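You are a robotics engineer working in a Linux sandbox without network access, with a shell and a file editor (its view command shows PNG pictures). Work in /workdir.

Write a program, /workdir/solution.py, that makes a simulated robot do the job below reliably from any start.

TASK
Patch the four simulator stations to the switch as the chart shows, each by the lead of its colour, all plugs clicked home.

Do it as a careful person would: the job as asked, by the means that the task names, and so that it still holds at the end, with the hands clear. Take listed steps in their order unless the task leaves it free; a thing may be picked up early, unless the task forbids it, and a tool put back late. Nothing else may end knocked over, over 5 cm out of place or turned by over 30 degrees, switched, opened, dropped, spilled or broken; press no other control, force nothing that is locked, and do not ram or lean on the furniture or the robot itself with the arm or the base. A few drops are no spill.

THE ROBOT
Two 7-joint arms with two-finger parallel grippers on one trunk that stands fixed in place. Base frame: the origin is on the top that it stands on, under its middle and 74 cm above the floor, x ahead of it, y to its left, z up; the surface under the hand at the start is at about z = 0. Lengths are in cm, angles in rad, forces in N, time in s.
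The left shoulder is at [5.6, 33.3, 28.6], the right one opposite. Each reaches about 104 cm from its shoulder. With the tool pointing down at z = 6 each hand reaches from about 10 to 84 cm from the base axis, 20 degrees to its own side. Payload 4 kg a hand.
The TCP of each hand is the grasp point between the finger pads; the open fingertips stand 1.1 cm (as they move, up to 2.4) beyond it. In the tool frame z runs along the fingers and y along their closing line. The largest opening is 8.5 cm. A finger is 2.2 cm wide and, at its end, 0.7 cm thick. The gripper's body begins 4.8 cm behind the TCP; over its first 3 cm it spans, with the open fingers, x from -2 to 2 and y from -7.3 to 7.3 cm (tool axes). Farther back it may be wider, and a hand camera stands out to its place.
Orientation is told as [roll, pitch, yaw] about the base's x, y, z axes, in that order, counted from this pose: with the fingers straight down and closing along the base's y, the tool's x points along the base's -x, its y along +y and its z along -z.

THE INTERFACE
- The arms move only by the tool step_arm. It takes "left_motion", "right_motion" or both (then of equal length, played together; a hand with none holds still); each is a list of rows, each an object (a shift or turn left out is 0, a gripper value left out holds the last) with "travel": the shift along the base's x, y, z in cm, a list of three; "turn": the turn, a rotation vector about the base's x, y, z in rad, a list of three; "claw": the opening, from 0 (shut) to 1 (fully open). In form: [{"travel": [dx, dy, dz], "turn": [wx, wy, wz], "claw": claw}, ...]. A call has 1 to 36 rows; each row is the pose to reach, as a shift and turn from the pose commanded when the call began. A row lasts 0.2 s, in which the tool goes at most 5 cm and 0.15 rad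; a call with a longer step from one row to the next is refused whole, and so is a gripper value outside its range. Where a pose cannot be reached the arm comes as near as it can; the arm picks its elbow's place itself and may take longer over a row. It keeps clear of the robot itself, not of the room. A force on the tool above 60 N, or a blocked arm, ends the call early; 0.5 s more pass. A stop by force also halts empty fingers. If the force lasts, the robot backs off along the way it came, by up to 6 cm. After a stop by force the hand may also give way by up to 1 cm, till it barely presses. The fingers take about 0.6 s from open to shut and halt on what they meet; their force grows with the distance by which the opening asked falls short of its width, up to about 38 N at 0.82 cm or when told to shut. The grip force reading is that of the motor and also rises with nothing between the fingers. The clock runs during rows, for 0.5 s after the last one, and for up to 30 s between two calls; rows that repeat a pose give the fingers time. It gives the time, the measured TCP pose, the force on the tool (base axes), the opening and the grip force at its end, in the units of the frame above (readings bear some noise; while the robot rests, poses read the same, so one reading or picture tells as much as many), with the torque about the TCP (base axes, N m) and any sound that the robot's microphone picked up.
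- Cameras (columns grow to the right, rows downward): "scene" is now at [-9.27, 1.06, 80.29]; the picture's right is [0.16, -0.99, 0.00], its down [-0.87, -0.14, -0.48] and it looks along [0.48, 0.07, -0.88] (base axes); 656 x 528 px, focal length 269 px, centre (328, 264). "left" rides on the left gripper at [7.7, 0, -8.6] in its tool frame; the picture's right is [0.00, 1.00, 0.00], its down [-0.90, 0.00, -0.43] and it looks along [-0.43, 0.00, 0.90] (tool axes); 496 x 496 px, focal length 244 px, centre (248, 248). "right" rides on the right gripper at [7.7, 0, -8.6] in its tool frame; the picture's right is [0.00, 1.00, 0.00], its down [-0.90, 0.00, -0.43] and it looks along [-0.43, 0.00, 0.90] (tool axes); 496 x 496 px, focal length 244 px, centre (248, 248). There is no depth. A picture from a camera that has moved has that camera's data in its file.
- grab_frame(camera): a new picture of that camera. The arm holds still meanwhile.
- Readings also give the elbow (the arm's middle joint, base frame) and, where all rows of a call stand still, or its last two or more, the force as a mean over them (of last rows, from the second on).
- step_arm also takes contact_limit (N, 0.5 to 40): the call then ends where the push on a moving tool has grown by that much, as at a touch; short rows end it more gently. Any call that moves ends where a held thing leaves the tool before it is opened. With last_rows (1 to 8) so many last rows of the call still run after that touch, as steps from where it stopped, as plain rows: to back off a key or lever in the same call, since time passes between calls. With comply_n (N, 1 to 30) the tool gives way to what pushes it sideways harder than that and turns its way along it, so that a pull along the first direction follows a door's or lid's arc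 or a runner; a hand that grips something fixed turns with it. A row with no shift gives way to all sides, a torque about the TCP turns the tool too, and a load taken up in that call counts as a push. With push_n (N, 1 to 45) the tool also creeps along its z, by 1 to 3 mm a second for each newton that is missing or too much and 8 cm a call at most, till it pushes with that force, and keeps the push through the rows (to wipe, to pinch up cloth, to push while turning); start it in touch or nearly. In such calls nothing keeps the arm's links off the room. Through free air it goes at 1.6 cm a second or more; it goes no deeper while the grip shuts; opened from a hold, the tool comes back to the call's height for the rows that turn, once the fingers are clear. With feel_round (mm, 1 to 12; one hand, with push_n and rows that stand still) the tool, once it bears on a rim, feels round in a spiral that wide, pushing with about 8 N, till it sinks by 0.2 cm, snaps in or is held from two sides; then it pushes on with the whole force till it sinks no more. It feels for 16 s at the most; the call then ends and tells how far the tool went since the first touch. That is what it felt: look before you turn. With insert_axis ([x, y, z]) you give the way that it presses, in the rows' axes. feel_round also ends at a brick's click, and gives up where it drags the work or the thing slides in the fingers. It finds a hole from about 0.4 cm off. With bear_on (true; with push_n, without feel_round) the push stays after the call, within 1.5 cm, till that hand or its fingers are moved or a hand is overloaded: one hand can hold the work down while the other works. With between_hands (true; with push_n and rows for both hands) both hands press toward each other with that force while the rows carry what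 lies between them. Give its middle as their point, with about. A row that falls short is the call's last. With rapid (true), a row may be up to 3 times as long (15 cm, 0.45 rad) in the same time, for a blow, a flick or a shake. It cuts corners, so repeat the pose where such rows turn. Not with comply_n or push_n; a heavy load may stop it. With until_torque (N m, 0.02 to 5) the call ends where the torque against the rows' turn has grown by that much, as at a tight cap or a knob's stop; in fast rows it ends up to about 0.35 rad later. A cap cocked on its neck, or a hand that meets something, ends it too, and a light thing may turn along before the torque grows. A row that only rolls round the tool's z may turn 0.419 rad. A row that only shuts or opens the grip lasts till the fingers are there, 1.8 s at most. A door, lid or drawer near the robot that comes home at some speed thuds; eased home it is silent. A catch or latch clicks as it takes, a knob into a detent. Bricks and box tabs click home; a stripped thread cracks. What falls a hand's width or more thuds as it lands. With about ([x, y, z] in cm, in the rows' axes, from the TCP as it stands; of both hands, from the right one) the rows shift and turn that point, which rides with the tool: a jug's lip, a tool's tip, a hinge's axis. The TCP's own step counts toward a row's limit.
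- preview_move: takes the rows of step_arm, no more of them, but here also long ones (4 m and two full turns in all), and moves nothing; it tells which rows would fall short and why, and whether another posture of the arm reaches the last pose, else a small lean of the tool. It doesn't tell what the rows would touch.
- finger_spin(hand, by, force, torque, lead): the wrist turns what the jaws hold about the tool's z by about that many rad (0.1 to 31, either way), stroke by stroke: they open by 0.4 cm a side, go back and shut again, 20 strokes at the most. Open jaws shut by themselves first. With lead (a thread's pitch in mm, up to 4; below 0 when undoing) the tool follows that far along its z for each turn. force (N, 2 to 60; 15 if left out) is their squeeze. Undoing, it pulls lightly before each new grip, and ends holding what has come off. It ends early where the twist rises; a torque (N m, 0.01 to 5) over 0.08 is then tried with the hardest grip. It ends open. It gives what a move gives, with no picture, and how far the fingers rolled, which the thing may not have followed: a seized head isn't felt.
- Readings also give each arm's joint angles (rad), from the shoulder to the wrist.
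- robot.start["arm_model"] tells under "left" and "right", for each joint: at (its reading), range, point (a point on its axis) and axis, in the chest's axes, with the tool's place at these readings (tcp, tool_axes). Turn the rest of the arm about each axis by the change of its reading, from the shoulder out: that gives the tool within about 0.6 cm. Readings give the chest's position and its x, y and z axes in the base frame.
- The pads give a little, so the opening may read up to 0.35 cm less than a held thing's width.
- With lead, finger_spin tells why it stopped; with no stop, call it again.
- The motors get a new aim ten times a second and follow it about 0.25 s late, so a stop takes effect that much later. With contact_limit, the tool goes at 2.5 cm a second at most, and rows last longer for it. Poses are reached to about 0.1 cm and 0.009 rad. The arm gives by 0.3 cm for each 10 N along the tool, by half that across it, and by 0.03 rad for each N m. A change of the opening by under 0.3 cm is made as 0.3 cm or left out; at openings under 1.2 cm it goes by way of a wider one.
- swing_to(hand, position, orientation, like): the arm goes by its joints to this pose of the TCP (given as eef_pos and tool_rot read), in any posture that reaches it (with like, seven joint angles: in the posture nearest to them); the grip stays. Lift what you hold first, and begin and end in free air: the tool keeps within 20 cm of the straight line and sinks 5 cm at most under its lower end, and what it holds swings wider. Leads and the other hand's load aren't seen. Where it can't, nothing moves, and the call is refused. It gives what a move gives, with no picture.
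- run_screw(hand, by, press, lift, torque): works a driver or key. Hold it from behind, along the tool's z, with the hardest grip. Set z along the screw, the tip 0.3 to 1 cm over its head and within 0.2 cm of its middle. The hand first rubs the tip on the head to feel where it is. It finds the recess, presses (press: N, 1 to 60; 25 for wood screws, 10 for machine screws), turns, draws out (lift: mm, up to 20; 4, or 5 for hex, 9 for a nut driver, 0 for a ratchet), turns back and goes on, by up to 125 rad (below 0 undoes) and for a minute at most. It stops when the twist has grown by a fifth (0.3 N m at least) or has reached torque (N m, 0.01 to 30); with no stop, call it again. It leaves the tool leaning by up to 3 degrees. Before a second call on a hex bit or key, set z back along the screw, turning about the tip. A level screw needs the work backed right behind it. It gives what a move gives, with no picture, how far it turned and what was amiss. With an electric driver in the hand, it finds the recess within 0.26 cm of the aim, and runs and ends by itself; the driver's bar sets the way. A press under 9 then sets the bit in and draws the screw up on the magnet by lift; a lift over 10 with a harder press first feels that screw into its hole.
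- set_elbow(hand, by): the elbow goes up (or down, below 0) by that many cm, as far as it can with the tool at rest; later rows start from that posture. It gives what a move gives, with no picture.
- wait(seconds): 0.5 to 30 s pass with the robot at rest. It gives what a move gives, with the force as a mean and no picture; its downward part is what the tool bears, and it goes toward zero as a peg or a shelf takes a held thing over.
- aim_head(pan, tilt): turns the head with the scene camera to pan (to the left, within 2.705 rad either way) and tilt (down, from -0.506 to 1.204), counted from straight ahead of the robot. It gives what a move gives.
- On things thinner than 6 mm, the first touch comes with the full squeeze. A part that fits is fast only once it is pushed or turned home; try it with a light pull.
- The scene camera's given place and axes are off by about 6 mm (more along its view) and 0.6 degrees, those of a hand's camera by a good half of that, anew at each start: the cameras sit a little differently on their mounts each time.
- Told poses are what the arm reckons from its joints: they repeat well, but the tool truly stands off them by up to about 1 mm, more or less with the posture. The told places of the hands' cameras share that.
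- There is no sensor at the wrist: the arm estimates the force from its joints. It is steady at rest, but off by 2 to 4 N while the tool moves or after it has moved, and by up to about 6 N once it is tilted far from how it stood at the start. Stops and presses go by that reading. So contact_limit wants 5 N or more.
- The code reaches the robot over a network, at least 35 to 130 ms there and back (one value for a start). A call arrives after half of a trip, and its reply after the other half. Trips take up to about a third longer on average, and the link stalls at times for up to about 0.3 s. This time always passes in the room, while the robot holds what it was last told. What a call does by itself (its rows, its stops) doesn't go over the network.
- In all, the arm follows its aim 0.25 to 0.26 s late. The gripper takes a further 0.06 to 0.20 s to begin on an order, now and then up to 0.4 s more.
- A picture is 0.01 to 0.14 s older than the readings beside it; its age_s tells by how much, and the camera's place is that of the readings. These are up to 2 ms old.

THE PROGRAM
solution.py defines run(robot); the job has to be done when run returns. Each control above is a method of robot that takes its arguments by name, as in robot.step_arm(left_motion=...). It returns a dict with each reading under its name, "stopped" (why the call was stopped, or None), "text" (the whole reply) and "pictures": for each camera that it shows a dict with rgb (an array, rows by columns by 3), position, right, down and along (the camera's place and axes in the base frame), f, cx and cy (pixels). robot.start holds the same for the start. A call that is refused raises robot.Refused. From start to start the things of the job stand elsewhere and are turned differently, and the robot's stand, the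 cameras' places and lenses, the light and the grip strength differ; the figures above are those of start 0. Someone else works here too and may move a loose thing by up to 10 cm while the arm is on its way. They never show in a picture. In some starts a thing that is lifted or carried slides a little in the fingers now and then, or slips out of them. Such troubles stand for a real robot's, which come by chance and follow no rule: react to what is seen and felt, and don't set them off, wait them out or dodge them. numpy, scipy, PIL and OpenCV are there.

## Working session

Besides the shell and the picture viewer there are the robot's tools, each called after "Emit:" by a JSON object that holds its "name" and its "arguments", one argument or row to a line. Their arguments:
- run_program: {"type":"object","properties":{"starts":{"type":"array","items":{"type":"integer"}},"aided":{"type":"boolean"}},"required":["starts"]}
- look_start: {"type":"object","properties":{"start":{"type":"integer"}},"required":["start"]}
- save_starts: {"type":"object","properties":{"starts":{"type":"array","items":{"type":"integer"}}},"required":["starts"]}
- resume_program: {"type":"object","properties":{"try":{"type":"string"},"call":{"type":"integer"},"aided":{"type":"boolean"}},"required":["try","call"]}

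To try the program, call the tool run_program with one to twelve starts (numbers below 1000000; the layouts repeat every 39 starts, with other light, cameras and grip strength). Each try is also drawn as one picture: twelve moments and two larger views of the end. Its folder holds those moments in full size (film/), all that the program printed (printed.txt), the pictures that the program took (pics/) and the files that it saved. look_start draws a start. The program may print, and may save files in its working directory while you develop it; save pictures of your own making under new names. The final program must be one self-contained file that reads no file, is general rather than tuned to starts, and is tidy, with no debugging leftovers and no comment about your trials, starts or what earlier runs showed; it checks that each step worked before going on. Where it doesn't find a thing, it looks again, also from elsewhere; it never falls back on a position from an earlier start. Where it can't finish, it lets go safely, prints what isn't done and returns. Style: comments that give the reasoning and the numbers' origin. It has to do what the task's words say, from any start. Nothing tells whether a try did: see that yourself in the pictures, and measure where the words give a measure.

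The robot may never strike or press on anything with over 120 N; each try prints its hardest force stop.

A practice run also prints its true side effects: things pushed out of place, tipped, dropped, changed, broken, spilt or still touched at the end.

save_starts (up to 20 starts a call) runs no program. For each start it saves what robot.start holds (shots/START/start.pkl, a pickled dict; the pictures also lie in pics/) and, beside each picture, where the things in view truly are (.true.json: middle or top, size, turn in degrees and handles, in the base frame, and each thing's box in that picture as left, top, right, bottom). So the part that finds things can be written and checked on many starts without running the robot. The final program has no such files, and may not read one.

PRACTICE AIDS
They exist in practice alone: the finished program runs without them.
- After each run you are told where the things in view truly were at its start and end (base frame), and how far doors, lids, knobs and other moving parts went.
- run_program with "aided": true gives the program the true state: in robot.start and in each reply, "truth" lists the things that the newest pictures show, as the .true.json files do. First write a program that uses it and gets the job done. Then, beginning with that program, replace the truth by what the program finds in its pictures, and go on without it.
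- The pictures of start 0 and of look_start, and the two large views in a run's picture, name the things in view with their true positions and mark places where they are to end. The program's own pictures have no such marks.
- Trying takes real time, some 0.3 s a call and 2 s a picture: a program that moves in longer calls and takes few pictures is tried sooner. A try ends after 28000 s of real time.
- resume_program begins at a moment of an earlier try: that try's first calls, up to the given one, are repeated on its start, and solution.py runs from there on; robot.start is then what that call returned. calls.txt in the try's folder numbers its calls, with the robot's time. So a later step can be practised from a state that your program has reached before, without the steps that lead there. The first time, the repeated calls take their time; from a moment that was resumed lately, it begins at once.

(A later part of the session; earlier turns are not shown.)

```bash
cd /workdir; for r in runs/01[3-6]_*; do grep -A1 -h 'feel_round' $r/log.txt | grep -v '^--' | paste - - | grep -v snap | sed -e "s/.*feel_round.: \(.\).*hand): /$(basename $r) \1 /; s/; the commanded[^[]*//; s/the [a-z]* tool went since the first touch//; s/  */ /g" | cut -c1-230; done; grep -c snap runs/01[3-6]_*/log.txt
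```

```text
 106.1 #55 v17 step_arm {'push_n': 20, 'feel_round': 4, 'insert_axis': [0, 0, -1]} None [': [0.55, -0.87, -0.25]'] [array([-1.1, 3.1, 4.6])]	 107.5 #56 v17 SETBACK in push_home : the red plug did not click home mis 0.11
013_start0 4 it sank and bears again, or is held from two sides[': [-0.3, -0.31, -1.08]'] [array([-0.5, -1.5, 0. ])]	 621.9 #357 v103 SETBACK in push_home : the yellow plug did not click home mis 0.09
013_start0 4 it sank and bears again, or is held from two sides[': [-0.15, -0.1, -0.54]'] [array([-0.1, -0.8, -0.2])]	 737.9 #406 v115 SETBACK in push_home : the purple plug did not click home mis 0.11
013_start0 4 it sank and bears again, or is held from two sides[': [-0.51, 0.04, -0.67]'] [array([ 1.1, -1.3, -1.5])]	 788.7 #430 v121 SETBACK in push_home : the purple plug did not click home mis 0.15
 171.9 #92 v29 step_arm {'push_n': 20, 'feel_round': 4, 'insert_axis': [0, 0, -1]} None [': [-0.85, 0.17, -0.12]'] [array([ -1.5, -11.4, 7.8])]	 173.3 #93 v29 SETBACK in push_home : the red plug did not click home mis 0.13
013_start1 4 it sank and bears again, or is held from two sides[': [-0.18, 0.0, -0.61]'] [array([ 0.8, 1.3, -0.9])]	 370.5 #208 v61 SETBACK in push_home : the green plug did not click home mis 0.30
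013_start1 4 it sank and bears again, or is held from two sides[': [-0.03, -0.09, -0.54]'] [array([ 2. , -0.1, 3.3])]	 564.4 #322 v93 SETBACK in push_home : the yellow plug did not click home mis 0.13
013_start1 4 it sank and bears again, or is held from two sides[': [0.02, -0.09, -0.52]'] [array([-0.4, 1. , 2.9])]	 609.9 #347 v99 SETBACK in push_home : the yellow plug did not click home mis 0.12
013_start13 4 it sank and bears again, or is held from two sides[': [-0.13, 0.01, -0.72]'] [array([-1.3, 0.2, -2.1])]	 49.9 #32 v11 SETBACK in push_home : the red plug did not click home mis 0.09
013_start13 4 it sank and bears again, or is held from two sides[': [-0.35, -0.02, -1.11]'] [array([-1.3, 1.5, 0.2])]	 92.3 #55 v17 SETBACK in push_home : the red plug did not click home mis 0.08
 141.0 #76 v23 step_arm {'push_n': 20, 'feel_round': 4, 'insert_axis': [0, 0, -1]} None [': [0.01, -0.05, -0.19]'] [array([-1.2, 1. , 7.5])]	 142.3 #77 v23 SETBACK in push_home : the red plug did not click home mis 0.14
 227.7 #127 v38 step_arm {'push_n': 20, 'feel_round': 4, 'insert_axis': [0, 0, -1]} None [': [0.12, -0.26, -0.53]'] [array([-2.3, 0.3, 7.4])]	 229.1 #128 v38 SETBACK in push_home : the red plug did not click home mis 0.11
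013_start13 4 it sank and bears again, or is held from two sides[': [-0.27, 0.12, -1.38]'] [array([-2. , 1. , -0.4])]	 274.5 #150 v44 SETBACK in push_home : the red plug did not click home mis 0.14
013_start13 4 it sank and bears again, or is held from two sides[': [-0.15, 0.0, -0.52]'] [array([-1.6, -0.5, -0.3])]	 313.6 #173 v50 SETBACK in push_home : the red plug did not click home mis 0.11
013_start13 4 it sank and bears again, or is held from two sides[': [0.0, -0.12, -0.76]'] [array([-1.4, 0.3, -0.9])]	 748.2 #451 v133 SETBACK in push_home : the purple plug did not click home mis 0.20
013_start13 4 it sank and bears again, or is held from two sides[': [0.02, 0.06, -0.91]'] [array([-0.6, 1.5, 0. ])]	 785.1 #474 v139 SETBACK in push_home : the purple plug did not click home mis 0.19
013_start13 4 it sank and bears again, or is held from two sides[': [0.02, -0.12, -0.77]'] [array([ 0.7, 0.5, -1.8])]	 820.3 #497 v145 SETBACK in push_home : the purple plug did not click home mis 0.27
 244.4 #130 v36 step_arm {'push_n': 20, 'feel_round': 4, 'insert_axis': [0, 0, -1]} None [': [0.49, 0.27, -0.49]'] [array([0. , 4.6, 9. ])]	 245.8 #131 v36 SETBACK in push_home : the green plug did not click home mis 0.12
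013_start18 4 it sank and bears again, or is held from two sides[': [0.19, 0.04, -0.47]'] [array([1. , 0.9, 2.9])]	 377.4 #218 v60 SETBACK in push_home : the green plug did not click home mis 0.23
013_start18 4 the arm was blocked (arm near the robot's body)[': [-0.05, -0.01, -0.47]'] [array([-0.9, -0.9, 4.3])]	 484.4 #271 v70 SETBACK in push_home : the yellow plug did not click home mis 0.12
016_start13 4 it sank and bears again, or is held from two sides[': [-0.37, -0.46, -1.2]'] ['F[0.7 2.8 0.5] at[31.57 26.98 9.56] w1.32']	 349.9 #157 v42 SEAT est [-0.46 -0.19 0.38]
016_start13 4 it sank and bears again, or is held from two sides[': [-0.29, 0.01, -1.76]'] ['F[ 1.6 0.1 -0.8] at[29.12 -8.06 8.51] w1.40']	 629.4 #280 v75 SEAT est [-0.15 -0.04 -0.18]
016_start13 7 it sank and bears again, or is held from two sides[': [-0.2, 0.01, -0.51]'] ['F[ 0.8 -1.1 2.3] at[29.42 -8.07 8.7 ] w1.40']	 638.5 #284 v76 SEAT est [-0.06 -0.04 0.72]
016_start13 7 it sank and bears again, or is held from two sides[': [-0.2, 0.02, -0.51]'] ['F[ 1. -0.5 2.3] at[29.45 -8.07 8.75] w1.40']	 646.9 #288 v77 SEAT est [-0.02 -0.04 0.75]
016_start13 4 it sank and bears again, or is held from two sides[': [-1.3, -0.03, -1.62]'] ['F[ 0.8 -0.8 0.4] at[28.35 -8.14 8.51] w1.40']	 732.1 #317 v85 SEAT est [-1.09 -0.05 -0.32]
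 754.8 #321 v86 step_arm {'push_n': 38, 'feel_round': 7, 'insert_axis': [0, 0, -1]} None [': [-0.73, -0.04, -0.17]'] ['F[-2.4 -1.6 6.5] at[28.95 -8.07 9.23] w1.40']	 754.8 #321 v86 SEAT est [-0.72 -0.11 0.6 ]
 776.8 #325 v87 step_arm {'push_n': 38, 'feel_round': 7, 'insert_axis': [0, 0, -1]} None [': [-0.62, 0.09, -0.16]'] ['F[-1. -0.8 7.9] at[29.09 -7.96 9.09] w1.40']	 776.8 #325 v87 SEAT est [-0.57 0.1 0.57]
016_start18 4 it sank and bears again, or is held from two sides[': [-0.24, -0.14, -1.41]'] ['F[-1.6 0.8 1.9] at[34.02 10.87 8.01] w1.40']	 437.8 #200 v54 SEAT est [-0.2 -0.17 0.13]
016_start18 7 it sank and bears again, or is held from two sides[': [-0.34, 0.06, -1.15]'] ['F[-0.8 0.5 1.5] at[34.08 10.96 7.67] w1.40']	 450.0 #204 v55 SEAT est [-0.2 -0.06 0.18]
016_start18 4 it sank and bears again, or is held from two sides[': [-2.28, 0.01, -3.28]'] ['F[ 0.9 -0.2 2.7] at[32.17 10.94 6.78] w1.40']	 513.0 #228 v61 SEAT est [-2.03 -0.07 -1.76]
016_start18 4 it sank and bears again, or is held from two sides[': [-0.44, 0.1, -1.72]'] ['F[ 1.2 -0.2 0.7] at[34.05 11.01 8.02] w1.40']	 620.5 #272 v72 SEAT est [-0.15 -0.05 -0.27]
016_start18 7 it sank and bears again, or is held from two sides[': [-0.49, 0.06, -1.2]'] ['F[ 2.1 -0.3 1.2] at[33.99 11.04 7.98] w1.40']	 635.1 #276 v73 SEAT est [-0.28 -0.03 0.17]
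016_start18 7 it sank and bears again, or is held from two sides[': [-0.44, 0.07, -1.14]'] ['F[-1.5 -0.4 0.5] at[34. 11.03 7.98] w1.40']	 649.1 #280 v74 SEAT est [-0.26 0.01 0.19]
016_start18 4 it sank and bears again, or is held from two sides[': [-0.71, 0.01, -1.74]'] ['F[-0.5 0.8 2.4] at[33.93 10.99 8.64] w1.40']	 722.9 #306 v80 SEAT est [-0.48 -0.06 -0.2 ]
016_start18 7 it sank and bears again, or is held from two sides[': [-0.98, 0.2, -0.85]'] ['F[ 1.4 -2.9 1.9] at[33.65 11.12 8.7 ] w1.40']	 743.1 #310 v81 SEAT est [-0.95 0.04 0.54]
 765.1 #314 v82 step_arm {'push_n': 38, 'feel_round': 7, 'insert_axis': [0, 0, -1]} None [': [0.55, -0.36, -0.33]'] ['F[4.1 3. 6.3] at[35.23 10.68 8.76] w1.40']	 765.1 #314 v82 SEAT est [ 0.59 -0.39 0.95]
016_start18 4 it sank and bears again, or is held from two sides[': [-1.84, -0.07, -2.5]'] ['F[-0.7 -0.5 4.3] at[32.69 -7.39 7.76] w1.40']	 929.8 #383 v100 SEAT est [-1.54 -0.01 -0.93]
 952.7 #387 v101 step_arm {'push_n': 38, 'feel_round': 7, 'insert_axis': [0, 0, -1]} None [': [-0.61, -0.07, -0.07]'] ['F[ 0.2 -6.3 10.2] at[33.92 -7.49 8.66] w1.40']	 952.7 #387 v101 SEAT est [-0.55 -0.1 0.45]
 975.1 #391 v102 step_arm {'push_n': 38, 'feel_round': 7, 'insert_axis': [0, 0, -1]} None [': [-0.74, -0.07, -0.02]'] ['F[ 2.4 -6. 10. ] at[33.67 -7.44 8.67] w1.40']	 975.1 #391 v102 SEAT est [-0.79 -0.01 0.63]
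016_start3 4 it sank and bears again, or is held from two sides[': [-0.32, 0.1, -1.12]'] ['F[-0.4 -0.8 3.4] at[34.13 3.87 8.96] w1.40']	 244.4 #125 v38 SEAT est [-0.03 0.02 0.33]
016_start3 4 it sank and bears again, or is held from two sides[': [-0.2, 0.03, -1.04]'] ['F[ 0.6 -0.5 4.6] at[34.17 17.86 8.83] w1.40']	 309.9 #151 v45 SEAT est [-0.07 0.02 0.47]
016_start3 4 it sank and bears again, or is held from two sides[': [-0.14, 0.02, -0.99]'] ['F[-1.2 -1.5 6.8] at[34.18 11.06 7.97] w1.40']	 900.8 #429 v121 SEAT est [-0.05 0.01 0.2 ]
016_start3 4 the arm was blocked (hand on something outside)[': [-1.68, -0.12, -2.24]'] ['F[-0.9 0. 4.2] at[32.84 10.97 7.91] w1.40']	 967.2 #453 v127 SEAT est [-1.44 -0.03 -0.68]
 989.4 #457 v128 step_arm {'push_n': 38, 'feel_round': 7, 'insert_axis': [0, 0, -1]} None [': [-0.62, -0.25, -0.07]'] ['F[ 1.7 -5.8 11.4] at[33.92 10.79 8.64] w1.40']	 989.4 #457 v128 SEAT est [-0.56 -0.32 0.94]
1011.7 #461 v129 step_arm {'push_n': 38, 'feel_round': 7, 'insert_axis': [0, 0, -1]} None [': [0.58, 0.27, -0.12]'] ['F[-2.5 3.7 9.3] at[35.04 11.26 8.55] w1.40']	1011.7 #461 v129 SEAT est [0.57 0.26 1.12]
016_start3 4 it sank and bears again, or is held from two sides[': [-0.22, 0.17, -1.16]'] ['F[-0.8 0. 5.3] at[34.17 11.16 8.73] w1.40']	1325.1 #596 v165 SEAT est [0.02 0.03 0.33]
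runs/013_start0/log.txt:5
runs/013_start1/log.txt:5
runs/013_start13/log.txt:4
runs/013_start18/log.txt:5
runs/016_start0/log.txt:8
runs/016_start1/log.txt:6
runs/016_start13/log.txt:7
runs/016_start18/log.txt:8
runs/016_start2/log.txt:8
runs/016_start3/log.txt:8grep: runs/014_start13/log.txt: No such file or directory
grep: runs/015_start13/log.txt: No such file or directory
```

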